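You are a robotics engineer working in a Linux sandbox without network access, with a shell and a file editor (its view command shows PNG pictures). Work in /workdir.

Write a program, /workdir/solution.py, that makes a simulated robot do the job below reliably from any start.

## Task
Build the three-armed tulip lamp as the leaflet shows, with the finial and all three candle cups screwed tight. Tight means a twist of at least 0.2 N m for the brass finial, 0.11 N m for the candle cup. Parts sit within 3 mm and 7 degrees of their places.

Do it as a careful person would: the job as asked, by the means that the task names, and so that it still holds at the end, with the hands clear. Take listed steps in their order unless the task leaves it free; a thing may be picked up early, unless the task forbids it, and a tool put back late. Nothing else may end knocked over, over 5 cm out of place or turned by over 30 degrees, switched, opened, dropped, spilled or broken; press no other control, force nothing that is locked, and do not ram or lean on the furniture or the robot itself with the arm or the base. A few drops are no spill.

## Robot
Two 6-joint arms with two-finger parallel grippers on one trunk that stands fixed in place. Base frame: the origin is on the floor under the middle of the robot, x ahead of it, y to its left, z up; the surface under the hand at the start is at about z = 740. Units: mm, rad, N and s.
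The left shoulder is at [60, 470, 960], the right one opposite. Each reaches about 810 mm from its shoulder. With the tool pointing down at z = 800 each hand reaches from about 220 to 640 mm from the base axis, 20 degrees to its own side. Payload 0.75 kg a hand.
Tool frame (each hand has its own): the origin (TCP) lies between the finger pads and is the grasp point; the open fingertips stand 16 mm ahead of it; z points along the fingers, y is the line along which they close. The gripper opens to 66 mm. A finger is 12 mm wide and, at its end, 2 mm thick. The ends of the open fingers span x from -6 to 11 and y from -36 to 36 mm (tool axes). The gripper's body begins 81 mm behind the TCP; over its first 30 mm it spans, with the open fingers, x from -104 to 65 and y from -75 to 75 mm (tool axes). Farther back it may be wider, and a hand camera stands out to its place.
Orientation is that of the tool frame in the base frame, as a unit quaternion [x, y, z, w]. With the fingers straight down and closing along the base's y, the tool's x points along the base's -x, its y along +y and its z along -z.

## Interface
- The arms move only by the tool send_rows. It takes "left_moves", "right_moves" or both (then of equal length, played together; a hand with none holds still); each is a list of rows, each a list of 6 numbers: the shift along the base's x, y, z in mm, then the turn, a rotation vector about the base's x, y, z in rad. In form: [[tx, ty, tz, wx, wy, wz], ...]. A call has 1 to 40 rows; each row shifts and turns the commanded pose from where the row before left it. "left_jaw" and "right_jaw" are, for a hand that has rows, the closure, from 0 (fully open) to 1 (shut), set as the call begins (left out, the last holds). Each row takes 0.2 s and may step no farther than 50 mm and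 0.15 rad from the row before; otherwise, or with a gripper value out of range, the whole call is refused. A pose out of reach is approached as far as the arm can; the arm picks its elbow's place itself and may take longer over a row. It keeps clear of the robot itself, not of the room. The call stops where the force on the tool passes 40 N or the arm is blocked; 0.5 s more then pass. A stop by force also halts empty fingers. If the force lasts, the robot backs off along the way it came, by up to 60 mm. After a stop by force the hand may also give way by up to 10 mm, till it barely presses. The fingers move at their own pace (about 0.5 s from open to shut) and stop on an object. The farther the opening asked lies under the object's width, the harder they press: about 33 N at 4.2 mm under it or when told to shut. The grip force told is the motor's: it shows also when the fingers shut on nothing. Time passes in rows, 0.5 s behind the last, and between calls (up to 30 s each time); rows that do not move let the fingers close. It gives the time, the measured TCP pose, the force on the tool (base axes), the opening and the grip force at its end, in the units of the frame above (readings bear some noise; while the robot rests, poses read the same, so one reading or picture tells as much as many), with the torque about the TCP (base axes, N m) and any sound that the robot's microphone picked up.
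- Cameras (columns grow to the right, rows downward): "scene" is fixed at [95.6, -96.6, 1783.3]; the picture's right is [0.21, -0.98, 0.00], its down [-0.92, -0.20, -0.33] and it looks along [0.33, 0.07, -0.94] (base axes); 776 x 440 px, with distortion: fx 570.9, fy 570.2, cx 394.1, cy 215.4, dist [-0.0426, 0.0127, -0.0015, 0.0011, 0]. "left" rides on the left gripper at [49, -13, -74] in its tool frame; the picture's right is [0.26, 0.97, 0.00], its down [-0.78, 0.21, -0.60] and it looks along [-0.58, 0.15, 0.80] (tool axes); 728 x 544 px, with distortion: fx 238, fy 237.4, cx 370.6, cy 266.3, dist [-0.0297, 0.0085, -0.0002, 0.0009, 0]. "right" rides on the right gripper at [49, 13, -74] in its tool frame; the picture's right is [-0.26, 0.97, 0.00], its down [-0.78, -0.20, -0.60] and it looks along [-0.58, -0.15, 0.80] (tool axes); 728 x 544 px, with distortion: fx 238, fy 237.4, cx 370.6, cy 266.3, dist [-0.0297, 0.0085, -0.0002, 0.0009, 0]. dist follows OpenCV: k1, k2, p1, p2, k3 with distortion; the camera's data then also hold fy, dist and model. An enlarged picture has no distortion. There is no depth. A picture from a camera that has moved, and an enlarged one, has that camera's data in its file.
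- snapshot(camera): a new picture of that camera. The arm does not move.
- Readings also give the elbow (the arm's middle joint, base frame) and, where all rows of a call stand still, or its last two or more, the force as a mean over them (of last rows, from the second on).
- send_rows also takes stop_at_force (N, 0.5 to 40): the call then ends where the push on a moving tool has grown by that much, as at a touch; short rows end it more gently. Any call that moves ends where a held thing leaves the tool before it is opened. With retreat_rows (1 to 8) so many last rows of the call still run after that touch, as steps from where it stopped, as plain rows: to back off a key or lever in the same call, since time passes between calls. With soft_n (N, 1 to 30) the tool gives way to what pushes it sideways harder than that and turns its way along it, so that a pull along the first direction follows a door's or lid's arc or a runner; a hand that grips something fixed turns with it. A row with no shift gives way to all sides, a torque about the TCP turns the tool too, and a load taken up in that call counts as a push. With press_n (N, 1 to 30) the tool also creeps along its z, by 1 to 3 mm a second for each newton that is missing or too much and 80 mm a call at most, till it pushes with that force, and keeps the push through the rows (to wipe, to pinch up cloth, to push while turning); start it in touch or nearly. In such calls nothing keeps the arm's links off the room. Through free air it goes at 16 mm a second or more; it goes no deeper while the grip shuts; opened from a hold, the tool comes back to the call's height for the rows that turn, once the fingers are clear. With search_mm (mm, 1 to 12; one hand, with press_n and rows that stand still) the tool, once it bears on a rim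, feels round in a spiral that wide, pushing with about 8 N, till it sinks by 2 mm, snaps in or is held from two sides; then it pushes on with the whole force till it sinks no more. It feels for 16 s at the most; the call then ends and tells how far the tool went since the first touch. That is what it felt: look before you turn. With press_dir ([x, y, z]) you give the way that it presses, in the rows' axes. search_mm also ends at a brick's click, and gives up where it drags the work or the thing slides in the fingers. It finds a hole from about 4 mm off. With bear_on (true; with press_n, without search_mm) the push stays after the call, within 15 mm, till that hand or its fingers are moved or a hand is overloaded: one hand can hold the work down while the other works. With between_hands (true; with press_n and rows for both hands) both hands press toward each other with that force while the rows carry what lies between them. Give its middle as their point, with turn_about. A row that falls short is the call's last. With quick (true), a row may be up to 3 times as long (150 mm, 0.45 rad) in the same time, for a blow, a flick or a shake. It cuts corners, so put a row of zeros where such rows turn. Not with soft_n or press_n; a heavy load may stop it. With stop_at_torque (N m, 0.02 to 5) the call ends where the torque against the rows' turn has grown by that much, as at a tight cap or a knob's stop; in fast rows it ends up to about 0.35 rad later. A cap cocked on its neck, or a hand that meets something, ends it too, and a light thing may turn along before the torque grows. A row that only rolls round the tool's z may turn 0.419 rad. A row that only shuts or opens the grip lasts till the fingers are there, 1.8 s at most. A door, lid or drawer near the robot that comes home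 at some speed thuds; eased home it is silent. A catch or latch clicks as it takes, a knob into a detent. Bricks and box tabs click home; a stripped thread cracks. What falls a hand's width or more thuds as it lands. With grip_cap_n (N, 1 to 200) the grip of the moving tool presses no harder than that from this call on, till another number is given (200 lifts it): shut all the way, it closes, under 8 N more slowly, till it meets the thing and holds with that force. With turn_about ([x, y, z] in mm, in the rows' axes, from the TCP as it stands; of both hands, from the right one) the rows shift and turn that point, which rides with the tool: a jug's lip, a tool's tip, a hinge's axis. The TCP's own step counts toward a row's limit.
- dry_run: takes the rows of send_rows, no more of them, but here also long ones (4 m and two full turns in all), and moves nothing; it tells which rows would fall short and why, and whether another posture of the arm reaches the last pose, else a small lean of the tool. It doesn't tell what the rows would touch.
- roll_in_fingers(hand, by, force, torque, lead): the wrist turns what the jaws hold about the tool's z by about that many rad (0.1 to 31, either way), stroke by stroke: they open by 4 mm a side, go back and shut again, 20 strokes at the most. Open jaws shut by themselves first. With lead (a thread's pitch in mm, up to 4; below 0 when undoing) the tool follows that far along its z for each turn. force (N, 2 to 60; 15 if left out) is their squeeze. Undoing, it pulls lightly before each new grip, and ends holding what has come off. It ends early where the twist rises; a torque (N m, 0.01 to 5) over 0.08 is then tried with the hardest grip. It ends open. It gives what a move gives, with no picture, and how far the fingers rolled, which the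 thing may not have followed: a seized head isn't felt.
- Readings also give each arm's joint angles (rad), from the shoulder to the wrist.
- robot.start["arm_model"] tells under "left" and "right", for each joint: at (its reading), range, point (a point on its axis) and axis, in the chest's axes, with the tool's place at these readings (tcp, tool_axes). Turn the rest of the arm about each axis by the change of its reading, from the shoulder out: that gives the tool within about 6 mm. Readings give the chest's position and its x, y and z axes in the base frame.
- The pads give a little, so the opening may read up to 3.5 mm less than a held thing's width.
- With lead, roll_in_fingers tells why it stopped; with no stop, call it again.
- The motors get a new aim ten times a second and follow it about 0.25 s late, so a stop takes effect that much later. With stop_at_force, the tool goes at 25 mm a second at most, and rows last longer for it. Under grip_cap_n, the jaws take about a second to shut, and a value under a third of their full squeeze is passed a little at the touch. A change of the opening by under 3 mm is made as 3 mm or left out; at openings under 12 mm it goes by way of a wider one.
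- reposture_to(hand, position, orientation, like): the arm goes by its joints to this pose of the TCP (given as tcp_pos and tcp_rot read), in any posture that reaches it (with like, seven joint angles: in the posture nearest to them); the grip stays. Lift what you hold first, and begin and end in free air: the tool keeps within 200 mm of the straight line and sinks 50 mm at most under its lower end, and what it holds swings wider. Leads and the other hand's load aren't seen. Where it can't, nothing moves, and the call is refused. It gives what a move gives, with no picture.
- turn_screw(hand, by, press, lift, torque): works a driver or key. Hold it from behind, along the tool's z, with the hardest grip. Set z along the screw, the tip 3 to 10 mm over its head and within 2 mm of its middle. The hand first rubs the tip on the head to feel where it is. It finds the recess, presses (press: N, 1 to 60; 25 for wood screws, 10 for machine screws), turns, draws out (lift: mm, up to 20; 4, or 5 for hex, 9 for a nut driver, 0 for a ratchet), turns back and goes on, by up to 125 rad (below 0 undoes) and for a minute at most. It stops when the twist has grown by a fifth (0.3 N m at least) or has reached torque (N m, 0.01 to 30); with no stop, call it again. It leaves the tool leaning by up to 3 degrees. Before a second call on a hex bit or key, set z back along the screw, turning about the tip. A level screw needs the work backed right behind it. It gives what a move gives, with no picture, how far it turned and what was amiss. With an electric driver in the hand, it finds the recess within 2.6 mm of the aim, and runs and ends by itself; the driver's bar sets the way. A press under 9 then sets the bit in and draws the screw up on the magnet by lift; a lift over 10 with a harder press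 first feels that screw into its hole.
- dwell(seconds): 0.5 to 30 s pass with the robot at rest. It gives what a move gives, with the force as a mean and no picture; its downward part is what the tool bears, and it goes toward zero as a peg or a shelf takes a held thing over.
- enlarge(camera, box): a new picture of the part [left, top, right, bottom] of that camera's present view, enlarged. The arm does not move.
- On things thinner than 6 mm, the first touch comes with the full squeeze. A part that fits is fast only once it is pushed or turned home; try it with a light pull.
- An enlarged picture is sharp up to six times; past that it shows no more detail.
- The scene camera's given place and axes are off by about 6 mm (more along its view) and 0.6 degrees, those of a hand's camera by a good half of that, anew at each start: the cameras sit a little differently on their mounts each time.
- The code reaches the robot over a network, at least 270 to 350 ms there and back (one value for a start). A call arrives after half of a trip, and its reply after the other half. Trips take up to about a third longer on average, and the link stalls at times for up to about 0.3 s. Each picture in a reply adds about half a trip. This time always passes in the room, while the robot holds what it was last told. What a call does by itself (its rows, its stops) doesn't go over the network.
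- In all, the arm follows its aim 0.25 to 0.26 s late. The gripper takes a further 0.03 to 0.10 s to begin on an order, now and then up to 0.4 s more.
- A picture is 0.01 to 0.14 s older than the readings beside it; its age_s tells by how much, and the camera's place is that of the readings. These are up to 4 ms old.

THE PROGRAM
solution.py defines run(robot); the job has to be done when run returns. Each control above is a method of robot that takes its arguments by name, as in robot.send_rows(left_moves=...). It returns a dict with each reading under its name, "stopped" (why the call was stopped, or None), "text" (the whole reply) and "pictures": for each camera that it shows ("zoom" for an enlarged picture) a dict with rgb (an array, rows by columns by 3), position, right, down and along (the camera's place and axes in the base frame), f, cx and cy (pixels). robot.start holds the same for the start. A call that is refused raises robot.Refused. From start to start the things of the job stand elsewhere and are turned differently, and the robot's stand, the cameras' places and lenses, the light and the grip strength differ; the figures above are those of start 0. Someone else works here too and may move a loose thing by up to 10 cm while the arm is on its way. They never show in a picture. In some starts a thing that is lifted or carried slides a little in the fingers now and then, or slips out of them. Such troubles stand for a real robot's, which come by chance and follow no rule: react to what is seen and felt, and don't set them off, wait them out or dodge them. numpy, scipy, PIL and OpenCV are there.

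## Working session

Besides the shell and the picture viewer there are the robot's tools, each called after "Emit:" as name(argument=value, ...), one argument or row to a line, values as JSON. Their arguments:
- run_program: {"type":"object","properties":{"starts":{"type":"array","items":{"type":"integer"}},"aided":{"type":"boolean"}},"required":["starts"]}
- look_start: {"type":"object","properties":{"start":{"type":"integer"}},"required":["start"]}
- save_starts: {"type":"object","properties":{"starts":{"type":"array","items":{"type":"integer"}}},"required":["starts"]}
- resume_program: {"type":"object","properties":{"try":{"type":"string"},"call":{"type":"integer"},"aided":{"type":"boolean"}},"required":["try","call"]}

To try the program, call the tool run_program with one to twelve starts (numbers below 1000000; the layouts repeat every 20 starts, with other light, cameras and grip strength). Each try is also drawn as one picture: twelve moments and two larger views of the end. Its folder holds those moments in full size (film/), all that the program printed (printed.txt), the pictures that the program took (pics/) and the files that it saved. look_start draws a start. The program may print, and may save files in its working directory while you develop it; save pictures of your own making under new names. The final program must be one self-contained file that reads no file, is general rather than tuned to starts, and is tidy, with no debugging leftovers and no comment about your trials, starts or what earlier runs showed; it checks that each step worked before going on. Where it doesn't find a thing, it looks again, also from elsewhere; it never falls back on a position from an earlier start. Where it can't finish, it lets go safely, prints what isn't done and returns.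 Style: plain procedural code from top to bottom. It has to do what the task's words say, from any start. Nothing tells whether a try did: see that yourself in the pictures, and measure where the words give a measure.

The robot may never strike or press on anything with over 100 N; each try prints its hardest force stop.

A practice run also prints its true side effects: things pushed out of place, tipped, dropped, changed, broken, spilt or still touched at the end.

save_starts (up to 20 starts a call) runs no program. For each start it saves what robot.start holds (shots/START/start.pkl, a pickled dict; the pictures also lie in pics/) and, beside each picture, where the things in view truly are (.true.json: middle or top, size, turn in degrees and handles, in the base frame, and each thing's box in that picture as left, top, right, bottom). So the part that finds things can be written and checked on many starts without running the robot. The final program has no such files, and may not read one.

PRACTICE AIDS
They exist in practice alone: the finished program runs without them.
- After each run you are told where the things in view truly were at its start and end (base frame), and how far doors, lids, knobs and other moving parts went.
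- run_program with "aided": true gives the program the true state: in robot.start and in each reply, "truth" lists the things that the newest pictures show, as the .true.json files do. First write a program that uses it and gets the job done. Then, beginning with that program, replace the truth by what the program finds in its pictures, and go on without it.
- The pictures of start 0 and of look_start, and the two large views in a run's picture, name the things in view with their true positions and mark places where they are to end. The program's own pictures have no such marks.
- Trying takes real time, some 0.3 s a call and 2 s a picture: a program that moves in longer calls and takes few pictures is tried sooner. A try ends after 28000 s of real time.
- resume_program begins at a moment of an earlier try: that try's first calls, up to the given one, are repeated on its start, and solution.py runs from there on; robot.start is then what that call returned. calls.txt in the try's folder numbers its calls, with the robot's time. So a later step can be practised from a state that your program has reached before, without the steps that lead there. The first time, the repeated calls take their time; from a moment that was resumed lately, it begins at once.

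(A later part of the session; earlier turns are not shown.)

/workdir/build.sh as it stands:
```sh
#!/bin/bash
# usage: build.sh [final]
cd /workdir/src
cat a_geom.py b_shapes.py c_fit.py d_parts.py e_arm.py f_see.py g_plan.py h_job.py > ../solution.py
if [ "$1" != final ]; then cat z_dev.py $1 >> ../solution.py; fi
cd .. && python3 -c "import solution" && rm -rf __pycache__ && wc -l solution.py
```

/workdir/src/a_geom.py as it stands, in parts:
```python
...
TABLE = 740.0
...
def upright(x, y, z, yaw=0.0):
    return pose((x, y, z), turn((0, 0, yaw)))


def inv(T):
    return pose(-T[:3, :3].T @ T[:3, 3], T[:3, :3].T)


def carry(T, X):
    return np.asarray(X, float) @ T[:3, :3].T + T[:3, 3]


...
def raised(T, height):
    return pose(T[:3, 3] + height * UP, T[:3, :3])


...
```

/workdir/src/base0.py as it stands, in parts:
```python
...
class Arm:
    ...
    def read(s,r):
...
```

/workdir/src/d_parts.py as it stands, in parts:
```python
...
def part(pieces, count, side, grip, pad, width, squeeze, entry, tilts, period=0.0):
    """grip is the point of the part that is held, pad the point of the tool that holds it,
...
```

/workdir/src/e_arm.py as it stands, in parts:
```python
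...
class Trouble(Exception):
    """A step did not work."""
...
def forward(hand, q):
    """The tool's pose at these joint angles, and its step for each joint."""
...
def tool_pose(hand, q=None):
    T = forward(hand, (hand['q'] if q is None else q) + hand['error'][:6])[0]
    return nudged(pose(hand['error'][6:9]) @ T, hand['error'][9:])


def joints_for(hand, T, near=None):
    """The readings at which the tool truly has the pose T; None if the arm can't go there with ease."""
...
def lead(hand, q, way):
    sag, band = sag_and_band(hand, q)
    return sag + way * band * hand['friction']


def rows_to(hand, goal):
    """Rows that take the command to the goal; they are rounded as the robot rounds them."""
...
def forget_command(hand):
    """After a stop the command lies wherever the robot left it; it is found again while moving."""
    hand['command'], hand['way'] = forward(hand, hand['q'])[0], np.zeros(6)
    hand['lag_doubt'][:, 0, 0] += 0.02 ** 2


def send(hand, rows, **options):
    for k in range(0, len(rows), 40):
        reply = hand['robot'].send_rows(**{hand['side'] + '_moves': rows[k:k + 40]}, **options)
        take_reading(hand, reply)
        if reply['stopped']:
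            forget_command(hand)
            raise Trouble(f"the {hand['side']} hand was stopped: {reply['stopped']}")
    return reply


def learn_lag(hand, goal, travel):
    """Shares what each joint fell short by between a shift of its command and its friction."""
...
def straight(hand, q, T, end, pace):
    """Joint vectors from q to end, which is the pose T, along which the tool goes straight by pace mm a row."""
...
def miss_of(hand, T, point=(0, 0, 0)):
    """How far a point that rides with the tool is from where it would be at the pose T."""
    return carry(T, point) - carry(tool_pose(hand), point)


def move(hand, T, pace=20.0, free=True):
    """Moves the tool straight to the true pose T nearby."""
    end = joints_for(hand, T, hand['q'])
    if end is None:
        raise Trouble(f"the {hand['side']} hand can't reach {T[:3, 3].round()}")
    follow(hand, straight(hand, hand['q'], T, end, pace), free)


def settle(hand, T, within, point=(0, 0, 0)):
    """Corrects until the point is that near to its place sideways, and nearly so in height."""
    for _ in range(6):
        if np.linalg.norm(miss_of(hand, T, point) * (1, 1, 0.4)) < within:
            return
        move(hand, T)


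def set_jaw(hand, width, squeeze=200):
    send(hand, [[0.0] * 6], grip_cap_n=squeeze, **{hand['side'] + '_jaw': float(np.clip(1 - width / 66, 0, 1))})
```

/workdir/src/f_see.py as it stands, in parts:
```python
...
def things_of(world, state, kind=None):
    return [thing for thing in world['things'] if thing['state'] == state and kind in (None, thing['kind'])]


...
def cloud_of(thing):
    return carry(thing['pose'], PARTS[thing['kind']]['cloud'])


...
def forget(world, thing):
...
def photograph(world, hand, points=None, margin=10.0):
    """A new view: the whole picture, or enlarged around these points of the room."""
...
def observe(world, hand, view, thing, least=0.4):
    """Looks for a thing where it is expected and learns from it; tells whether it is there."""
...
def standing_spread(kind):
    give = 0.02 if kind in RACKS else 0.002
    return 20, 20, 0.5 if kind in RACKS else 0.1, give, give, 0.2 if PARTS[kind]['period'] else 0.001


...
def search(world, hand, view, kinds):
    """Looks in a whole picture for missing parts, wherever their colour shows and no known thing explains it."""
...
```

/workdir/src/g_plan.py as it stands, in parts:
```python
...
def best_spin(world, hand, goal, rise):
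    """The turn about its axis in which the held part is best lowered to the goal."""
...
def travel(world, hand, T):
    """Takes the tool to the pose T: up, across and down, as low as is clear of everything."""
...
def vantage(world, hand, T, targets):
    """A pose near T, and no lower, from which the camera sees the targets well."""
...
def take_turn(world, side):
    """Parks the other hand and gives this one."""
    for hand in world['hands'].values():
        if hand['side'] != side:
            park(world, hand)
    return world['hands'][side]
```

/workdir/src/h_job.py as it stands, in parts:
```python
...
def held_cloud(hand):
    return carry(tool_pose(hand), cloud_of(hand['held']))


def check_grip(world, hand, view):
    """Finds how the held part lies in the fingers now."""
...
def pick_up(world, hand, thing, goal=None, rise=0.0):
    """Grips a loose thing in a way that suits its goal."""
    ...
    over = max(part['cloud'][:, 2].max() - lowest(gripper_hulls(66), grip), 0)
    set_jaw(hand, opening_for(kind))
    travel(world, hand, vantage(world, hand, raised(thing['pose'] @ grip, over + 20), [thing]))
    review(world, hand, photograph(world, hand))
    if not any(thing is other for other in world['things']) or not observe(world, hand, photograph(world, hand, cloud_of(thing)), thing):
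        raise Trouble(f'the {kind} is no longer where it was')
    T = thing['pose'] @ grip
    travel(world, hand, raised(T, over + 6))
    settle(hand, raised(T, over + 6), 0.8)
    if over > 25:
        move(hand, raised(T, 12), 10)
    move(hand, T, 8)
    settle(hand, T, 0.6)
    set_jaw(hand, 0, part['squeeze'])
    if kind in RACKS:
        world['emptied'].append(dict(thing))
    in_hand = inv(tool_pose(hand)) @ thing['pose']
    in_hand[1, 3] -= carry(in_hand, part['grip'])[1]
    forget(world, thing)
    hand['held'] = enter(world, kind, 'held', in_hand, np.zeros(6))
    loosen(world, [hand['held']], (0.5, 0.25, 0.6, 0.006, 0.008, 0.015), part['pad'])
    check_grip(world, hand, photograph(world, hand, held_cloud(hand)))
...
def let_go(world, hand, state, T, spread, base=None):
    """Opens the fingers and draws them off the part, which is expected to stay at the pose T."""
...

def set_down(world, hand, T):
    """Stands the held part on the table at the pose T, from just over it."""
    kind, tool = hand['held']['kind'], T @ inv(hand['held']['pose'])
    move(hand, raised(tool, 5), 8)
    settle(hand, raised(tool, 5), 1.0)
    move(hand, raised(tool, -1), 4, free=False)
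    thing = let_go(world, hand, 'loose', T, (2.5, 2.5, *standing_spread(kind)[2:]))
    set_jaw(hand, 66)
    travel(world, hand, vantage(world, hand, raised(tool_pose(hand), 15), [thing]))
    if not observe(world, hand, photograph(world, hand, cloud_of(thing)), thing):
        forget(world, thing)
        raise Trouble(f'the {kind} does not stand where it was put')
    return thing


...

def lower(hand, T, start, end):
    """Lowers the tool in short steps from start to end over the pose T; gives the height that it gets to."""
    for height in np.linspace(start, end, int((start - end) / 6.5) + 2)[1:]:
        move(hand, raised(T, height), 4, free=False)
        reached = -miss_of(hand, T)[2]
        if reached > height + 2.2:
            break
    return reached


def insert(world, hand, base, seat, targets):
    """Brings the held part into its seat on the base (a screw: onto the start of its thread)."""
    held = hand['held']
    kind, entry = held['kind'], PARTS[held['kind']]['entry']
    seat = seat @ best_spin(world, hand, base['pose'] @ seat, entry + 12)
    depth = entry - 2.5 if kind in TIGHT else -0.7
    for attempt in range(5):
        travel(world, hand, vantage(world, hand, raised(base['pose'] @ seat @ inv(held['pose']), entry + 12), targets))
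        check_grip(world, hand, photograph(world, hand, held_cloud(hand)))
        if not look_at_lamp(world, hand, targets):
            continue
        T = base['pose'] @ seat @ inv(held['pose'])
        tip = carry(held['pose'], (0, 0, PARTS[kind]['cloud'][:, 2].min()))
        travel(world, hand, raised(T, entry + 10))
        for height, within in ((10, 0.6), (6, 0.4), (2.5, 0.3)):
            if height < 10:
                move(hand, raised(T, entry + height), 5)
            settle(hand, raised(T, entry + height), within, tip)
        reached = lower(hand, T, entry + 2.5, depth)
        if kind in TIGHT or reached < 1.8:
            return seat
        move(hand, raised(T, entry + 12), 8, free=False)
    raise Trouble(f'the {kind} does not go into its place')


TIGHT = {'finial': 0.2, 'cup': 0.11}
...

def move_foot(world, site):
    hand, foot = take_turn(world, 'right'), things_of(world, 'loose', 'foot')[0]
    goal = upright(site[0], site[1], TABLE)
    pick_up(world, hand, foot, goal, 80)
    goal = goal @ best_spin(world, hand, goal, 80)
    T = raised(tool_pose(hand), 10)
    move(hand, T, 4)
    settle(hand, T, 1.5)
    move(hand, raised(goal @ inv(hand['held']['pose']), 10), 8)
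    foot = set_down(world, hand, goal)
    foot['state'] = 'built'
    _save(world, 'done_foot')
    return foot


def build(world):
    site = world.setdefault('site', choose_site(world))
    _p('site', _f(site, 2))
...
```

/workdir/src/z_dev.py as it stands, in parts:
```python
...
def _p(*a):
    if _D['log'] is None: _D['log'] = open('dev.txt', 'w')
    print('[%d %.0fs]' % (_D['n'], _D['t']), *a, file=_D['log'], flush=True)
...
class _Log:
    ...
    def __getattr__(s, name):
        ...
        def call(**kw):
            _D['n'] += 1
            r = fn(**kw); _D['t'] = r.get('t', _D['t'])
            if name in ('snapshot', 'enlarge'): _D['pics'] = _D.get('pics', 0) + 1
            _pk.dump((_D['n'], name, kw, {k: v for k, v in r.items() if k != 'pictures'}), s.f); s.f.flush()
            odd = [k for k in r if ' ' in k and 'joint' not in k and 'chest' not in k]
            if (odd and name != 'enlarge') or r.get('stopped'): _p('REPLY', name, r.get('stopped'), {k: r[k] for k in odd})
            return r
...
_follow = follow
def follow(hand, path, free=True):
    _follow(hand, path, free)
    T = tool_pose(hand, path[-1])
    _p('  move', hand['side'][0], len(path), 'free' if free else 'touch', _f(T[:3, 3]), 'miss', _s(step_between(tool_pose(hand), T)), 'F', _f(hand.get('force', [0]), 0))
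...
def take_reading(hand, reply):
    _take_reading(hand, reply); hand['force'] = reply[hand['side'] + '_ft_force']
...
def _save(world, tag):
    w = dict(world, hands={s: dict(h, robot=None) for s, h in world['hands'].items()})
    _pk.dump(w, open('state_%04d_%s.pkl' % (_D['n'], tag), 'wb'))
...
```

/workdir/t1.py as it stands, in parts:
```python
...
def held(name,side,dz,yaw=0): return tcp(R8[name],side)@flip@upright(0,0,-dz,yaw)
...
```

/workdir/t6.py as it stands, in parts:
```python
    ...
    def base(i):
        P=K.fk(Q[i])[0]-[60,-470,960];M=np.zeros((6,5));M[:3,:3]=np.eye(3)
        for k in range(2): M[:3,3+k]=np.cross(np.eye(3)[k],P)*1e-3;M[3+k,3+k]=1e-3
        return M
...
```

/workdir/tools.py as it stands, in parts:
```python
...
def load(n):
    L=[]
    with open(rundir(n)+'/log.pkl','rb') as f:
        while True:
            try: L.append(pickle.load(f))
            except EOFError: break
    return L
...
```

```bash
cd /workdir && python3 - <<'E'
from tools import *
L=load((8,17))
for e in L:
    if len(e)<4: continue
    n,name,kw,r=e[:4]
    if name=='send_rows' and 160<n<205 and 'right_moves' in kw:
        m=np.array(kw['right_moves'])
        print(n,len(m),m.sum(0)[:3],r['right_tcp_pos'],r['right_ft_force'],r.get('right_mean force'),r['right_wrist_torque'],r['right_grip_width'],r['right_grip_force'],(r['stopped'] or '')[:30])
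E
```

```text
162 13 [ 215.981 -260.681   19.753] [545.3, -352.3, 998.8] [-23.5, -5.9, -8.3] None [0.03, -0.36, -0.03] 0.0 26.1 
163 6 [  -6.011    1.358 -135.192] [541.5, -352.5, 869.4] [4.0, 1.5, 5.7] None [0.03, 0.35, 0.03] 0.0 25.7 
164 2 [6.489 0.68  2.618] [543.9, -352.9, 867.1] [-19.1, -5.9, -0.5] None [0.13, -0.3, 0.01] 0.0 26.2 
165 2 [-0.005  1.284 12.961] [545.1, -351.1, 866.3] [18.7, 3.9, -1.3] None [0.03, 0.36, -0.06] 0.0 26.0 
166 7 [ -4.334  -3.564 -49.118] [542.1, -353.4, 835.2] [1.7, 0.2, 4.6] None [-0.09, 0.35, -0.02] 0.0 25.5 
167 3 [0. 0. 0.] [542.2, -353.3, 834.5] [4.9, 2.0, 4.9] [4.3, 1.13, 5.13] [-0.08, 0.35, -0.02] 65.5 0.0 
168 5 [  7.583   3.091 119.067] [546.8, -352.1, 926.5] [-3.4, -0.9, -9.4] None [0.11, -0.33, 0.03] 65.5 0.1 
169 4 [-3.627 -2.486 73.519] [548.6, -352.6, 1002.1] [-1.9, -0.8, -8.5] None [0.1, -0.32, 0.02] 65.5 0.1 
170 2 [-1.513 -0.323 -4.663] [549.0, -352.5, 1001.9] [27.5, 6.3, 6.8] None [-0.11, 0.37, 0.0] 65.5 0.1 
171 13 [-119.36   309.787  -55.061] [425.7, -46.7, 961.2] [-21.4, -25.3, -8.6] None [0.33, -0.15, 0.04] 65.5 0.0 
172 4 [  3.1    -1.856 -70.79 ] [426.3, -47.6, 886.3] [11.1, 14.0, 3.7] None [-0.3, 0.14, -0.02] 65.5 0.1 
173 2 [ 6.536  5.244 31.618] [430.5, -44.4, 896.2] [-2.3, -2.0, -9.3] None [0.29, -0.11, -0.01] 65.5 0.1 
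175 2 [ -6.337  -2.566 -39.301] [426.7, -46.8, 873.8] [13.6, 14.3, 2.5] None [-0.2, 0.35, -0.05] 65.5 0.1 
176 2 [ 5.231  2.714 10.574] [429.9, -43.4, 887.1] [-16.4, -18.1, -4.1] None [0.27, -0.28, 0.06] 65.5 0.0 
177 5 [ -2.909  -3.952 -41.388] [429.6, -43.9, 856.2] [3.9, 4.7, 5.7] None [-0.29, 0.25, 0.04] 65.5 0.0 
178 2 [-0.119 -1.776 -6.179] [429.2, -46.0, 849.6] [5.1, 6.4, 6.2] None [-0.26, 0.22, -0.01] 65.5 0.1 
180 3 [0. 0. 0.] [428.8, -44.5, 848.3] [-7.6, -6.9, 3.0] [-1.94, -0.61, 4.62] [0.65, -0.33, -0.07] 7.6 33.2 
181 3 [0. 0. 0.] [428.8, -44.5, 848.3] [-6.9, -6.1, 3.2] [-7.51, -6.48, 2.9] [0.6, -0.3, -0.02] 7.6 32.4 
183 6 [ 1.955  5.627 63.008] [430.2, -47.1, 877.6] [-14.1, -17.1, -17.8] None [0.42, -0.17, -0.02] 7.6 33.1 
184 6 [ -9.271  -4.65  118.888] [430.4, -42.5, 960.5] [-14.1, -16.8, -15.5] None [0.27, -0.25, -0.02] 7.6 33.1 
185 16 [-101.894  -53.253   24.902] [422.9, -44.5, 906.3] [-23.4, -26.7, -17.3] None [0.38, -0.36, 0.0] 7.6 32.3 stopped in row 3 (right hand):
191 5 [  2.019  -6.211 102.223] [427.5, -48.4, 944.6] [7.8, 9.8, -25.1] None [0.36, -0.33, -0.06] 7.6 32.6 
192 4 [  0.434   4.649 -54.229] [426.8, -51.9, 886.9] [-3.3, -1.9, -2.6] None [-0.07, 0.2, 0.0] 7.6 33.9 stopped in row 2 (right hand):
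193 3 [1.275 8.316 3.413] [437.8, -65.2, 850.1] [15.5, 8.2, 11.8] None [-0.13, 0.6, 0.19] 7.8 33.1 
194 3 [-8.609 23.013 37.734] [416.9, -36.1, 865.9] [-16.3, -21.2, -15.8] None [0.36, -0.27, 0.03] 7.6 32.9 
195 5 [ 11.447 -15.919 -39.561] [427.7, -45.9, 848.4] [11.4, 13.7, 10.6] None [-0.15, 0.59, 0.07] 7.6 33.9 
196 3 [0. 0. 0.] [431.2, -46.7, 848.0] [-8.2, -8.9, -1.2] [-1.53, -1.0, 1.84] [0.31, -0.18, 0.01] 66.0 0.0 
197 5 [ -3.411   7.953 104.645] [431.9, -38.0, 954.5] [-21.4, -24.6, -8.5] None [0.27, -0.18, 0.03] 66.0 0.1 
198 3 [ -5.782 -11.405  43.02 ] [426.6, -48.3, 986.9] [-5.0, -7.3, -5.0] None [0.37, -0.17, 0.0] 66.0 0.0 
199 11 [ -98.139 -283.609   23.016] [330.4, -328.8, 1020.2] [13.2, 6.6, 4.9] None [-0.24, 0.3, 0.0] 66.0 0.1 
```

```bash
cd /workdir && cat > ed.py <<'E'
import re
def sub(fn,a,b):
    s=open('/workdir/src/'+fn).read(); assert s.count(a)==1,(fn,a,s.count(a)); open('/workdir/src/'+fn,'w').write(s.replace(a,b))
def func(fn,name,text):
    """replace top-level function `name` by text"""
    s=open('/workdir/src/'+fn).read()
    m=re.search(r'^def '+name+r'\(.*?(?=\n\n\n|\n*\Z)',s,re.S|re.M); assert m,(fn,name)
    new=s[:m.start()]+text.strip('\n')+s[m.end():]
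    open('/workdir/src/'+fn,'w').write(new.replace('\n\n\n\n\n\n','\n\n\n'))
E
python3 - <<'E'
from ed import *
func('e_arm.py','send','''
def send(hand, rows, **options):
    """Plays the rows; tells whether they ran to their end."""
    for k in range(0, len(rows), 40):
        reply = hand['robot'].send_rows(**{hand['side'] + '_moves': rows[k:k + 40]}, **options)
        take_reading(hand, reply)
        if reply['stopped']:
            forget_command(hand)
            return False
    return True
''')
func('e_arm.py','follow','''
def follow(hand, path, free=True, rest=1):
    """Leads the joints along a path of joint vectors, one a row. In free air it learns their lag.
    Friction alone can stop a stretched arm for a moment, so it tries again from where it stands."""
    for _ in range(3):
        rows, before, start = [], hand['q'], hand['q']
        for q in path:
            hand['way'] = np.where(abs(q - before) > 2e-4, np.sign(q - before), hand['way'] if rows else 0)
            rows += rows_to(hand, forward(hand, q + lead(hand, q, hand['way']))[0])
            before = q
        if send(hand, rows + [[0.0] * 6] * rest):
            if free:
                learn_lag(hand, before, abs(before - start).max())
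            return
        path = path[np.argmin(np.linalg.norm(np.array(path) - hand['q'], axis=1)):]
        path = [q for a, b in zip([hand['q']] + path, path) for q in ((a + b) / 2, b)]
    raise Trouble(f"the {hand['side']} hand is blocked")
''')
func('e_arm.py','move','''
def move(hand, T, pace=20.0, free=True):
    """Moves the tool straight to the true pose T nearby; slow moves wait for the arm to come to rest."""
    end = joints_for(hand, T, hand['q'])
    if end is None:
        raise Trouble(f"the {hand['side']} hand can't reach {T[:3, 3].round()}")
    follow(hand, straight(hand, hand['q'], T, end, pace), free, 4 if pace < 6 else 1)
''')
func('e_arm.py','settle','''
def close_in(hand, T, within, point=(0, 0, 0)):
    """Comes down toward the pose T until a point of the tool is that near to the line over its place.
    Every correction also goes down a little, since the shoulder is imprecise where it reverses."""
    for attempt in range(3):
        if attempt:
            move(hand, raised(T, 14), 8)
        move(hand, raised(T, 6), 5)
        for _ in range(7):
            miss = miss_of(hand, T, point)
            if np.linalg.norm(miss[:2]) < within * (1 + 0.5 * attempt):
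                return
            if miss[2] > -1:
                break
            move(hand, raised(T, -miss[2] - 1.2), 5)
''')
sub('h_job.py','''    settle(hand, raised(T, over + 6), 0.8)
    if over > 25:
        move(hand, raised(T, 12), 10)
    move(hand, T, 8)
    settle(hand, T, 0.6)
''','''    if over > 14:
        move(hand, raised(T, 14), 10)
    close_in(hand, T, 0.7, part['pad'])
    move(hand, T, 5)
''')
func('h_job.py','set_down','''
def leave_standing(world, hand, T):
    """Lets go of a part on the table at about the pose T, and looks where it stands."""
    kind = hand['held']['kind']
    thing = let_go(world, hand, 'loose', T, (2.5, 2.5, *standing_spread(kind)[2:]))
    set_jaw(hand, 66)
    travel(world, hand, vantage(world, hand, raised(tool_pose(hand), 15), [thing]))
    if not observe(world, hand, photograph(world, hand, cloud_of(thing)), thing):
        forget(world, thing)
        raise Trouble(f'the {kind} does not stand where it was put')
    return thing
''')
func('h_job.py','lower','''
def lower(hand, T, start, end):
    """Lowers the tool in short steps from start to end over the pose T; gives the height that it gets to.
    The soft arm presses with some newtons at the most before it counts as held up."""
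    for height in np.linspace(start, end, int((start - end) / 6.5) + 2)[1:]:
        move(hand, raised(T, height), 4, free=False)
        reached = -miss_of(hand, T)[2]
        if reached > height + 5:
            break
    return reached
''')
sub('h_job.py','''        travel(world, hand, raised(T, entry + 10))
        for height, within in ((10, 0.6), (6, 0.4), (2.5, 0.3)):
            if height < 10:
                move(hand, raised(T, entry + height), 5)
            settle(hand, raised(T, entry + height), within, tip)
        reached = lower(hand, T, entry + 2.5, depth)
''','''        travel(world, hand, raised(T, entry + 15))
        close_in(hand, raised(T, entry + 2), 0.35, tip)
        reached = lower(hand, T, -miss_of(hand, T)[2], depth)
        _p('REACHED', kind, reached)
''')
sub('h_job.py',"depth = entry - 2.5 if kind in TIGHT else -0.7","depth = entry - 4 if kind in TIGHT else -2.5")
sub('h_job.py',"raised(base['pose'] @ seat @ inv(held['pose']), entry + 12), targets))","raised(base['pose'] @ seat @ inv(held['pose']), entry + 15), targets))")
func('h_job.py','move_foot','''
def move_foot(world, site):
    """Slides the heavy foot over the table, taking some of its weight."""
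    hand, foot = take_turn(world, 'right'), things_of(world, 'loose', 'foot')[0]
    goal = upright(site[0], site[1], TABLE)
    pick_up(world, hand, foot, goal, 80)
    T = goal @ best_spin(world, hand, goal, 80) @ inv(hand['held']['pose'])
    move(hand, raised(tool_pose(hand), 7), 4, free=False)
    move(hand, raised(T, 7), 8, free=False)
    move(hand, T, 4, free=False)
    check_grip(world, hand, photograph(world, hand, held_cloud(hand)))
    x, y, _ = carry(tool_pose(hand) @ hand['held']['pose'], (0, 0, 0))
    foot = leave_standing(world, hand, upright(x, y, TABLE))
    foot['state'] = 'built'
    _save(world, 'done_foot')
    return foot
''')
sub('z_dev.py','''def follow(hand, path, free=True):
    _follow(hand, path, free)''','''def follow(hand, path, free=True, rest=1):
    _follow(hand, path, free, rest)''')
sub('z_dev.py',"odd = [k for k in r if ' ' in k and 'joint' not in k and 'chest' not in k]","odd = [k for k in r if ' ' in k and 'joint' not in k and 'chest' not in k and 'mean force' not in k and 'stops so far' not in k]")
E
./build.sh
```

```text
1558 solution.py
```

Emit:
run_program(
  starts=[0,3],
)

```text
start 0: the program ran to its end; ended at 364 s after 167 calls; force stops 0; side effects: none; picture: runs/014_start0/film.png
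truly, at the start (base frame, mm): lamp foot middle [390.0, -103.0, 806.0], turned -58.0 degrees; turquoise bead middle [220.0, -253.0, 754.0], turned -97.0 degrees; lamp hub middle [286.0, -383.0, 756.0], turned -64.0 degrees; lamp arm middle [260.0, 165.0, 782.0], turned -90.0 degrees; drip pan middle [450.0, 63.0, 746.0], turned -98.0 degrees; short candle middle [530.0, 240.0, 780.0], turned -90.0 degrees; tulip shade middle [609.0, -256.0, 790.0], turned -112.0 degrees; lamp arm middle [315.0, 165.0, 782.0], turned -90.0 degrees; drip pan middle [434.0, 165.0, 746.0], turned -91.0 degrees; short candle middle [530.0, 180.0, 780.0], turned -90.0 degrees; tulip shade middle [484.0, -261.0, 790.0], turned -59.0 degrees; lamp arm middle [370.0, 165.0, 782.0], turned -90.0 degrees; drip pan middle [437.0, 309.0, 746.0], turned -114.0 degrees; short candle middle [530.0, 120.0, 780.0], turned -90.0 degrees; tulip shade middle [496.0, -455.0, 790.0], turned -88.0 degrees; brass finial middle [266.0, -463.0, 764.0], turned -77.0 degrees
truly, at the end (base frame, mm): lamp foot middle [280.0, -23.0, 806.0], turned -47.0 degrees; turquoise bead middle [280.0, -23.0, 814.0], turned 156.0 degrees; lamp hub middle [276.0, -19.0, 844.0], turned 45.0 degrees; lamp arm middle [260.0, 165.0, 782.0], turned -90.0 degrees; drip pan middle [450.0, 63.0, 746.0], turned -98.0 degrees; short candle middle [530.0, 240.0, 780.0], turned -90.0 degrees; tulip shade middle [609.0, -256.0, 790.0], turned -112.0 degrees; lamp arm middle [315.0, 165.0, 782.0], turned -90.0 degrees; drip pan middle [434.0, 165.0, 746.0], turned -91.0 degrees; short candle middle [530.0, 180.0, 780.0], turned -90.0 degrees; tulip shade middle [484.0, -261.0, 790.0], turned -59.0 degrees; lamp arm middle [370.0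, 165.0, 782.0], turned -90.0 degrees; drip pan middle [437.0, 309.0, 746.0], turned -114.0 degrees; short candle middle [530.0, 120.0, 780.0], turned -90.0 degrees; tulip shade middle [496.0, -455.0, 790.0], turned -88.0 degrees; brass finial middle [266.0, -463.0, 764.0], turned -77.0 degrees
missing {} t 144.6 calls 65 cpu 52
missing {} t 361.9 calls 167 cpu 69
 last):
  File "solution.py", line 1556, in run
    _run(_Log(robot))
    ~~~~^^^^^^^^^^^^^
  File "solution.py", line 1471, in run
    build(world)
    ~~~~~^^^^^^^
  File "solution.py", line 1449, in build
    mount(world, 'finial', foot, pose((0, 0, 120)), [hub, foot])
    ~~~~~^^^^^^^^^^^^^^^^^^^^^^^^^^^^^^^^^^^^^^^^^^^^^^^^^^^^^^^
  File "solution.py", line 1377, in mount
    pick_up(world, hand, thing, base['pose'] @ seat, PARTS[kind]['entry'] + 12)
    ~~~~~~~^^^^^^^^^^^^^^^^^^^^^^^^^^^^^^^^^^^^^^^^^^^^^^^^^^^^^^^^^^^^^^^^^^^^
  File "solution.py", line 1260, in pick_up
    raise Trouble(f'the {kind} is no longer where it was')
<run_path>.Trouble: the finial is no longer where it was

start 3: the program ran to its end; ended at 329 s after 166 calls; force stops 0; side effects: none; picture: runs/014_start3/film.png
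truly, at the start (base frame, mm): lamp foot middle [381.0, -58.0, 806.0], turned -75.0 degrees; turquoise bead middle [233.0, -209.0, 754.0], turned -115.0 degrees; lamp hub middle [260.0, -403.0, 756.0], turned -77.0 degrees; lamp arm middle [210.0, 165.0, 782.0], turned -90.0 degrees; drip pan middle [413.0, 111.0, 746.0], turned -85.0 degrees; short candle middle [480.0, 240.0, 780.0], turned -90.0 degrees; tulip shade middle [524.0, -257.0, 790.0], turned -114.0 degrees; lamp arm middle [265.0, 165.0, 782.0], turned -90.0 degrees; drip pan middle [414.0, 196.0, 746.0], turned -97.0 degrees; short candle middle [480.0, 180.0, 780.0], turned -90.0 degrees; tulip shade middle [557.0, -366.0, 790.0], turned -60.0 degrees; lamp arm middle [320.0, 165.0, 782.0], turned -90.0 degrees; drip pan middle [356.0, 311.0, 746.0], turned -97.0 degrees; short candle middle [480.0, 120.0, 780.0], turned -90.0 degrees; tulip shade middle [441.0, -461.0, 790.0], turned -90.0 degrees; brass finial middle [211.0, -473.0, 764.0], turned -98.0 degrees
truly, at the end (base frame, mm): lamp foot middle [281.0, -29.0, 806.0], turned -87.0 degrees; turquoise bead middle [282.0, -29.0, 814.0], turned 151.0 degrees; lamp hub middle [255.0, -384.0, 756.0], turned -137.0 degrees; lamp arm middle [210.0, 165.0, 782.0], turned -90.0 degrees; drip pan middle [413.0, 111.0, 746.0], turned -85.0 degrees; short candle middle [480.0, 240.0, 780.0], turned -90.0 degrees; tulip shade middle [524.0, -257.0, 790.0], turned -114.0 degrees; lamp arm middle [265.0, 165.0, 782.0], turned -90.0 degrees; drip pan middle [414.0, 196.0, 746.0], turned -97.0 degrees; short candle middle [480.0, 180.0, 780.0], turned -90.0 degrees; tulip shade middle [557.0, -366.0, 790.0], turned -60.0 degrees; lamp arm middle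 [320.0, 165.0, 782.0], turned -90.0 degrees; drip pan middle [356.0, 311.0, 746.0], turned -97.0 degrees; tulip shade middle [441.0, -461.0, 790.0], turned -90.0 degrees; brass finial middle [211.0, -473.0, 764.0], turned -98.0 degrees; candle cup middle [274.0, -296.0, 759.0], turned -123.0 degrees
missing {} t 148.7 calls 83 cpu 61
missing {} t 328.4 calls 166 cpu 74
46, in build
    mount(world, 'hub', foot, upright(0, 0, 88, site[2] - yaw_of(foot['pose'])), [foot] + built('bead'))
    ~~~~~^^^^^^^^^^^^^^^^^^^^^^^^^^^^^^^^^^^^^^^^^^^^^^^^^^^^^^^^^^^^^^^^^^^^^^^^^^^^^^^^^^^^^^^^^^^^^^^
  File "solution.py", line 1379, in mount
    seat = insert(world, hand, base, seat, targets)
  File "solution.py", line 1343, in insert
    check_grip(world, hand, photograph(world, hand, held_cloud(hand)))
    ~~~~~~~~~~^^^^^^^^^^^^^^^^^^^^^^^^^^^^^^^^^^^^^^^^^^^^^^^^^^^^^^^^
  File "solution.py", line 1245, in check_grip
    raise Trouble(f"the {held['kind']} is not where it should be in the fingers")
<run_path>.Trouble: the hub is not where it should be in the fingers
```

```bash
cd /workdir && sed -n '/site/,/left error/p' runs/014_start0/dev.txt | cut -c1-150
```

```text
[65 145s] site (275.00 -25.00 0.26)
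[67 155s]   move r 21 free (393.4 -108.9 908.0) miss (0.88 0.29 -0.33)(3 2 2) F (2 2 6)
[68 155s]    fit#136 68 foot review z1.0 sh0.66 n632 su1.1 (1.52 0.39 -0.02)(1 -8 0)
[68 155s]    fit#137 68 shade review z1.0 sh0.57 n418 su0.5 (-0.81 0.51 0.38)(2 -0 -2)
[68 155s]    fit#138 68 shade review z1.0 sh0.61 n377 su0.7 (-0.43 -0.53 -0.30)(-5 2 -0)
[69 155s]    fit#139 69 foot pick_up z2.8 sh0.66 n632 su1.6 (0.28 0.53 0.51)(2 -3 -0)
[70 158s]   move r 2 free (393.8 -108.7 894.0) miss (-0.61 0.13 -0.17)(-6 -0 -0) F (2 2 5)
[71 161s]   move r 9 free (393.8 -108.7 836.0) miss (-0.36 1.16 1.15)(-1 1 -0) F (-2 -2 5)
[72 163s]   move r 2 free (393.8 -108.7 828.0) miss (0.04 0.67 0.83)(7 -4 0) F (-8 -11 4)
[73 165s]   move r 1 free (393.8 -108.7 826.0) miss (-1.94 -1.55 -2.23)(-4 6 0) F (12 13 -4)
[74 167s]   move r 1 free (393.8 -108.7 827.0) miss (-0.24 -0.05 -0.91)(-0 3 -1) F (8 7 -6)
[75 169s]   move r 2 free (393.8 -108.7 822.0) miss (0.89 -0.62 1.15)(2 -5 1) F (-2 -2 5)
[77 170s]    fit#140 77 foot check_grip z1.3 sh0.61 n496 su1.9 (1.14 0.68 0.83)(7 -12 0)
[77 170s]    fit#141 77 foot check_grip z1.3 sh0.61 n495 su0.3 (1.14 0.78 0.91)(8 -12 -0)
[78 173s]   move r 3 touch (393.1 -108.4 827.7) miss (0.84 1.12 6.99)(6 -6 2) F (3 2 -16)
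[79 180s]   move r 26 touch (276.3 -22.7 827.0) miss (-5.73 5.66 6.06)(18 1 14) F (-6 -20 -4)
[80 182s]   move r 3 touch (276.3 -22.7 820.0) miss (-5.84 5.62 -0.77)(12 3 13) F (10 9 -2)
[81 182s]    fit#142 81 foot check_grip z1.3 sh0.65 n501 su2.3 (0.50 0.47 0.30)(11 -4 1)
[81 182s]    fit#143 81 foot check_grip z1.3 sh0.62 n496 su0.5 (0.62 1.32 0.94)(22 -12 -0)
[83 187s]   move r 12 free (277.7 -25.1 902.1) miss (-1.17 -0.29 -0.68)(1 1 -1) F (1 -0 -7)
[85 190s]   move r 1 free (278.5 -24.0 920.0) miss (-0.36 -0.14 -0.38)(-1 1 0) F (1 0 -8)
[86 190s]    fit#144 86 foot leave_standing z2.9 sh0.66 n649 su0.9 (-0.05 0.57 0.74)(5 -4 0)
[88 202s]   move r 33 free (220.3 -262.4 804.0) miss (-0.70 0.12 -1.31)(0 -3 -7) F (0 3 6)
[89 202s]    fit#145 89 bead review z1.0 sh0.65 n229 su1.3 (1.19 1.56 1.95)(4 -7 1)
[90 202s]    fit#146 90 bead pick_up z3.7 sh0.45 n225 su3.2 (1.15 -0.35 1.72)(-3 -28 -0)
[91 205s]   move r 2 free (220.4 -262.0 790.0) miss (-0.38 -0.76 0.83)(2 0 4) F (2 1 6)
[92 207s]   move r 2 free (220.4 -262.0 776.0) miss (0.17 -0.39 0.01)(1 0 4) F (1 2 6)
[93 209s]   move r 3 free (220.4 -262.0 768.0) miss (0.34 -0.72 0.03)(-4 -2 2) F (-1 2 6)
[94 211s]   move r 1 free (220.4 -262.0 766.8) miss (-0.05 -0.41 0.00)(-3 2 1) F (-1 -3 6)
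[95 213s]   move r 2 free (220.4 -262.0 762.0) miss (0.04 -0.30 -0.28)(2 -1 0) F (-4 -6 7)
[97 215s]    fit#147 97 bead check_grip z2.7 sh0.55 n234 su1.0 (0.14 0.10 -0.46)(5 -8 0)
[97 215s]    fit#148 97 bead check_grip z2.7 sh0.54 n233 su1.0 (0.93 0.40 0.09)(19 -26 -0)
[98 218s]   move r 6 touch (221.0 -262.0 792.4) miss (0.79 1.67 2.33)(8 -6 1) F (0 -0 -11)
[100 228s]   move r 42 free (286.5 -9.9 909.5) miss (1.27 1.91 0.54)(3 -3 0) F (-6 -14 -1)
[101 228s]    fit#149 101 bead check_grip z2.7 sh0.57 n231 su1.7 (0.37 -0.34 0.27)(-9 -8 0)
[101 228s]    fit#150 101 bead check_grip z2.7 sh0.57 n231 su0.9 (0.37 -0.46 0.26)(-13 -9 1)
[102 228s]    fit#151 102 foot look_at_lamp z4.1 sh0.65 n450 su1.2 (-0.33 0.18 1.59)(2 2 0)
[102 228s]    fit#152 102 foot look_at_lamp z4.1 sh0.65 n450 su1.2 (-0.33 0.18 1.59)(2 2 0)
[103 232s]   move r 3 free (281.5 -29.1 909.5) miss (-0.97 -0.58 1.16)(0 2 3) F (9 20 -1)
[104 234s]   move r 2 free (281.5 -29.1 902.5) miss (0.46 0.22 0.88)(-0 -2 -3) F (-3 -6 1)
[105 236s]   move r 1 free (281.5 -29.2 900.4) miss (0.09 -0.12 -0.66)(-2 -0 -3) F (-2 -1 3)
[106 238s]   move r 3 touch (281.5 -29.1 894.9) miss (0.32 -0.00 -0.85)(-1 0 -3) F (1 2 5)
[107 240s]   move r 3 touch (281.5 -29.1 888.6) miss (0.34 0.57 -0.11)(-1 0 -2) F (2 3 4)
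[108 242s]   move r 3 touch (281.5 -29.1 882.4) miss (0.31 0.66 -1.01)(-1 -0 -2) F (1 4 5)
[109 244s]   move r 3 touch (281.5 -29.1 876.2) miss (-0.17 0.10 -1.65)(-3 1 -2) F (0 2 4)
[110 247s]   move r 3 touch (281.5 -29.1 869.9) miss (0.10 0.00 -0.72)(-1 -0 -2) F (0 1 5)
[111 249s]   move r 3 touch (281.5 -29.1 863.7) miss (-0.18 -0.07 -0.73)(-3 1 -2) F (2 1 5)
[112 251s]   move r 3 touch (281.5 -29.1 857.4) miss (-0.03 0.57 -1.55)(-5 2 -2) F (2 2 4)
[113 254s]   move r 3 touch (281.5 -29.1 851.2) miss (-0.63 -0.49 -1.81)(-5 1 -1) F (-5 -12 3)
[114 256s]   move r 3 touch (281.5 -29.1 845.0) miss (-0.12 0.99 0.27)(-4 2 -1) F (-2 -3 4)
[115 258s]   move r 3 touch (281.5 -29.1 838.7) miss (-0.70 -0.27 -0.21)(-3 2 -2) F (-8 -16 1)
[116 260s]   move r 3 touch (281.5 -29.1 832.5) miss (-0.57 -0.16 -1.28)(-4 4 -3) F (1 1 5)
[117 263s]   move r 3 touch (281.5 -29.1 826.3) miss (0.24 0.19 -0.31)(-5 -1 1) F (1 0 4)
[118 265s]   move r 3 touch (281.5 -29.1 820.0) miss (-0.66 -0.62 -2.50)(-6 3 1) F (-3 -6 6)
[118 265s] REACHED bead -0.004061881988036475
[119 265s]    fit#153 119 bead check_grip z2.7 sh0.42 n182 su1.8 (-0.64 0.20 -0.51)(1 6 -0)
[119 265s]    fit#154 119 bead check_grip z2.7 sh0.42 n181 su0.6 (-0.73 0.20 -0.52)(1 8 -0)
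[119 265s] SEATED bead (-1.07 0.01 0.22)(1 9 -0)
[121 269s]   move r 6 free (282.5 -27.9 858.1) miss (-0.43 0.47 -0.88)(1 1 -1) F (1 0 -8)
[123 272s]   move r 1 free (283.2 -28.0 864.8) miss (0.14 0.19 0.03)(2 -2 0) F (0 -1 -8)
[124 272s]    fit#155 124 bead review z1.0 sh0.69 n194 su0.8 (0.21 0.02 1.39)(-6 -6 -0)
[124 272s]    fit#156 124 foot review z1.0 sh0.65 n494 su1.0 (-0.04 0.48 -1.38)(0 3 -0)
[124 272s]    fit#157 124 arm review z1.0 sh0.60 n317 su2.2 (4.71 -0.42 -2.98)(-1 12 -0)
[124 272s]    fit#158 124 arm review z1.0 sh0.57 n301 su1.5 (-4.82 2.09 -3.07)(-2 12 -10)
[124 272s]    fit#159 124 arm review z1.0 sh0.53 n330 su1.8 (-4.41 2.19 -3.81)(-12 12 1)
[124 272s]    fit#160 124 pan review z1.0 sh0.72 n414 su2.4 (4.79 5.50 -6.87)(17 -7 -2)
[125 272s]    fit#161 125 bead look_at_lamp z3.7 sh0.50 n195 su3.8 (-0.50 -0.71 0.79)(-22 14 0)
[125 272s]    fit#162 125 bead look_at_lamp z3.7 sh0.50 n195 su3.0 (-0.58 -0.75 0.72)(-24 16 0)
[125 272s]    fit#163 125 foot look_at_lamp z3.7 sh0.57 n336 su3.4 (0.10 -0.82 1.54)(6 -6 0)
[125 272s] BUILT bead True (-0.59 -0.10 0.05)(-1 0 -0)
[127 284s]   move r 30 free (288.2 -393.0 808.0) miss (-0.78 -0.37 -1.27)(-2 10 1) F (2 1 7)
[128 284s]    fit#164 128 hub review z1.0 sh0.73 n543 su1.4 (-0.49 0.26 -1.79)(2 9 -2)
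[128 284s]    fit#165 128 finial review z1.0 sh0.79 n135 su0.8 (0.29 -1.09 -1.93)(4 7 0)
[128 284s]    fit#166 128 cup review z1.0 sh0.69 n364 su1.6 (2.72 -3.01 -4.01)(19 8 -1)
[128 284s]    fit#167 128 shade review z1.0 sh0.73 n407 su0.7 (-0.62 0.06 -0.28)(-4 7 0)
[129 284s]    fit#168 129 hub pick_up z3.4 sh0.57 n539 su2.8 (0.43 0.19 0.26)(6 9 -0)
[130 287s]   move r 2 free (288.2 -393.2 794.0) miss (0.22 0.47 0.61)(4 -7 0) F (-1 0 5)
[131 289s]   move r 3 free (288.2 -393.2 785.0) miss (-0.67 -0.36 -0.20)(1 1 1) F (2 -1 8)
[132 291s]   move r 1 free (288.2 -393.2 784.0) miss (-0.17 -0.31 0.12)(1 0 1) F (2 -1 7)
[133 293s]   move r 2 free (288.2 -393.2 779.0) miss (0.30 -0.12 1.05)(2 -0 1) F (2 -0 6)
[135 294s]    fit#169 135 hub check_grip z2.8 sh0.60 n338 su0.6 (-0.20 0.18 0.46)(-1 1 -1)
[135 294s]    fit#170 135 hub check_grip z2.8 sh0.60 n338 su0.2 (-0.21 0.18 0.48)(-1 1 -1)
[136 298s]   move r 6 touch (287.6 -392.8 807.8) miss (0.95 0.90 1.30)(4 -6 2) F (-1 0 -12)
[137 307s]   move r 39 free (305.7 -26.5 924.7) miss (0.50 0.85 1.61)(4 -0 1) F (-9 -18 -5)
[138 307s]    fit#171 138 hub check_grip z2.8 sh0.55 n338 su0.2 (-0.00 -0.03 -0.00)(-2 -0 -1)
[138 307s]    fit#172 138 hub check_grip z2.8 sh0.55 n338 su0.1 (-0.01 -0.04 -0.00)(-2 -0 -1)
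[139 307s]    fit#173 139 foot look_at_lamp z4.9 sh0.46 n261 su1.1 (0.06 -0.05 1.17)(3 2 0)
[139 307s]    fit#174 139 foot look_at_lamp z4.9 sh0.46 n261 su1.0 (0.06 -0.06 1.18)(3 2 0)
[139 307s]    fit#175 139 bead look_at_lamp z4.9 sh0.55 n154 su2.7 (0.46 -0.21 0.72)(-23 -8 1)
[140 311s]   move r 3 free (280.8 -26.5 924.7) miss (-0.67 -0.39 0.81)(0 -2 -2) F (11 19 -1)
[141 313s]   move r 2 free (280.8 -26.5 917.7) miss (-0.36 -0.34 -0.38)(1 -0 -3) F (2 1 4)
[142 314s]   move r 1 free (280.8 -26.5 916.9) miss (0.44 0.56 1.10)(2 -1 -2) F (8 14 -4)
[143 316s]   move r 1 free (280.8 -26.5 914.6) miss (1.09 -0.03 0.60)(2 -3 -0) F (-7 -12 -1)
[144 318s]   move r 1 free (280.8 -26.5 912.8) miss (-0.84 0.48 0.32)(3 4 -1) F (1 3 3)
[145 320s]   move r 3 free (280.8 -26.5 925.7) miss (-0.05 0.38 0.23)(1 -0 0) F (1 0 -9)
[146 322s]   move r 3 free (280.8 -26.5 917.7) miss (0.72 0.21 -0.48)(-6 1 0) F (2 3 4)
[147 324s]   move r 1 free (280.8 -26.5 916.9) miss (0.74 -0.09 -0.02)(-1 -1 -0) F (-9 -16 -4)
[148 326s]   move r 1 free (280.8 -26.5 915.8) miss (0.13 0.20 0.61)(2 -3 2) F (-7 -10 -1)
[149 328s]   move r 3 touch (280.8 -26.5 908.6) miss (-0.07 -0.80 -1.63)(-0 -0 -2) F (2 1 3)
[150 330s]   move r 3 touch (280.8 -26.5 902.2) miss (-0.56 -0.82 -1.02)(2 0 2) F (1 2 2)
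[151 333s]   move r 3 touch (280.8 -26.5 895.7) miss (-0.03 -0.61 -0.45)(-3 -0 4) F (3 3 3)
[152 335s]   move r 3 touch (280.8 -26.5 889.2) miss (-0.27 -0.45 -2.16)(-3 1 -1) F (1 0 4)
[153 337s]   move r 4 touch (280.8 -26.5 882.7) miss (-0.32 -0.67 -1.75)(-1 2 -2) F (1 1 4)
[154 340s]   move r 3 touch (280.8 -26.5 876.2) miss (-0.32 -0.10 -1.27)(0 2 3) F (1 2 4)
[155 342s]   move r 3 touch (280.8 -26.5 869.7) miss (-0.42 -0.59 -1.32)(-4 2 -2) F (0 0 4)
[156 344s]   move r 3 touch (280.8 -26.5 863.2) miss (-0.26 -0.73 -2.35)(-3 2 -4) F (1 1 9)
[156 344s] REACHED hub -0.14828124834195933
[157 344s]    fit#176 157 hub check_grip z2.8 sh0.55 n332 su1.2 (-0.22 0.17 0.02)(6 5 3)
[157 344s]    fit#177 157 hub check_grip z2.8 sh0.55 n332 su0.3 (-0.23 0.17 -0.02)(7 6 3)
[157 344s] SEATED hub (0.25 -0.25 0.02)(-1 2 5)
[159 348s]   move r 4 free (281.2 -25.7 890.2) miss (-0.67 -0.59 -3.17)(-9 4 1) F (1 -0 -8)
[161 351s]   move r 1 free (282.3 -24.7 899.5) miss (0.14 -0.48 -0.05)(1 -0 -0) F (0 0 -8)
[162 351s]    fit#178 162 hub review z1.0 sh0.60 n553 su0.7 (0.01 -0.50 -0.44)(4 -2 4)
[162 351s]    fit#179 162 arm review z1.0 sh0.64 n284 su2.1 (-8.98 0.99 -8.24)(-8 4 -13)
[162 351s]    fit#180 162 arm review z1.0 sh0.64 n294 su2.2 (-9.45 3.24 -8.00)(6 1 -18)
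[162 351s]    fit#181 162 arm review z1.0 sh0.54 n315 su1.9 (-8.67 2.81 -6.13)(-1 4 7)
[162 351s]    fit#182 162 pan review z1.0 sh0.64 n412 su1.8 (3.43 5.94 -6.49)(6 -12 0)
[163 351s]    fit#183 163 hub look_at_lamp z3.4 sh0.55 n563 su1.3 (0.06 -0.14 -0.08)(6 4 3)
[163 351s]    fit#184 163 hub look_at_lamp z3.4 sh0.55 n563 su0.9 (0.06 -0.14 -0.08)(6 4 3)
[163 351s]    fit#185 163 foot look_at_lamp z3.4 sh0.61 n279 su1.8 (-0.08 -0.11 1.42)(5 -3 -0)
[163 351s] BUILT hub True (-0.00 -0.23 -0.01)(1 0 4)
[165 362s]   move r 31 free (271.6 -470.7 823.5) miss (-0.23 -1.43 -1.86)(-1 6 1) F (2 1 6)
[166 362s]    fit#186 166 finial review z1.0 sh0.67 n127 su1.2 (0.26 -0.26 -4.22)(1 15 0)
[166 362s]    fit#187 166 cup review z1.0 sh0.68 n397 su1.3 (3.26 -1.04 -4.16)(-4 -6 -1)
[166 362s]    fit#188 166 shade review z1.0 sh0.72 n415 su0.5 (-0.19 0.22 0.11)(-3 2 1)
[167 362s]    fit#189 167 finial pick_up z4.0 sh0.32 n126 su1.2 (-0.04 0.18 0.65)(-3 4 -1)
[167 362s] left error (3 -2 7 -29 -17 -36) (-3.0 -8.9 1.1) (0.35 0.54 -0.09)(0 -1 0) friction (0.99 1.09 1.26 1.08 1.14 0.74) mount (4.70 -0.24 -2.91)
```

```bash
cd /workdir && sed -n '/BUILT bead/,/left error/p' runs/014_start3/dev.txt | cut -c1-150
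```

```text
[151 285s] BUILT bead True (-0.58 0.01 0.05)(-1 1 -0)
[153 297s]   move r 31 free (250.1 -401.5 808.0) miss (-0.84 -0.01 -0.28)(-1 -4 3) F (2 -0 7)
[154 297s]    fit#246 154 hub review z1.0 sh0.79 n532 su1.0 (0.35 -0.42 -1.18)(-3 5 2)
[154 297s]    fit#247 154 cup review z1.0 sh0.77 n391 su0.8 (0.78 3.12 -2.99)(-9 -1 0)
[155 297s]    fit#248 155 hub pick_up z3.5 sh0.63 n532 su1.1 (-0.10 0.07 0.15)(-4 6 1)
[156 300s]   move r 2 free (250.2 -401.6 794.0) miss (0.06 -1.88 0.00)(-2 5 -1) F (4 2 8)
[157 302s]   move r 3 free (250.2 -401.6 785.0) miss (0.75 0.88 1.10)(1 -4 -3) F (-0 1 7)
[158 304s]   move r 1 free (250.2 -401.6 782.7) miss (0.50 0.39 0.42)(-1 -4 -2) F (-4 -2 7)
[159 306s]   move r 2 free (250.2 -401.6 779.0) miss (-0.50 -0.09 -0.89)(-2 1 5) F (2 -1 8)
[161 307s]    fit#249 161 hub check_grip z3.0 sh0.62 n372 su0.7 (-0.02 0.00 0.49)(-2 2 1)
[161 307s]    fit#250 161 hub check_grip z3.0 sh0.62 n372 su0.2 (-0.02 -0.01 0.52)(-2 2 1)
[162 310s]   move r 6 touch (250.9 -401.7 809.6) miss (0.75 0.41 0.86)(2 -3 2) F (-1 -2 -14)
[163 313s] REPLY send_rows stopped in row 8 (right hand): the held thing left the tool; the commanded pose is now the measured one {'stopped in row 8 
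[165 328s]   move r 40 free (304.9 -27.2 926.2) miss (-2.15 -0.31 -1.53)(-2 7 -3) F (-10 -17 -4)
[166 328s] left error (3 5 0 22 -8 -9) (2.1 1.9 2.5) (-0.26 -0.18 0.18)(1 -0 1) friction (0.91 1.10 1.29 1.02 1.11 0.98) mount (0.86 1.75 2.75)(-1 0 -
```

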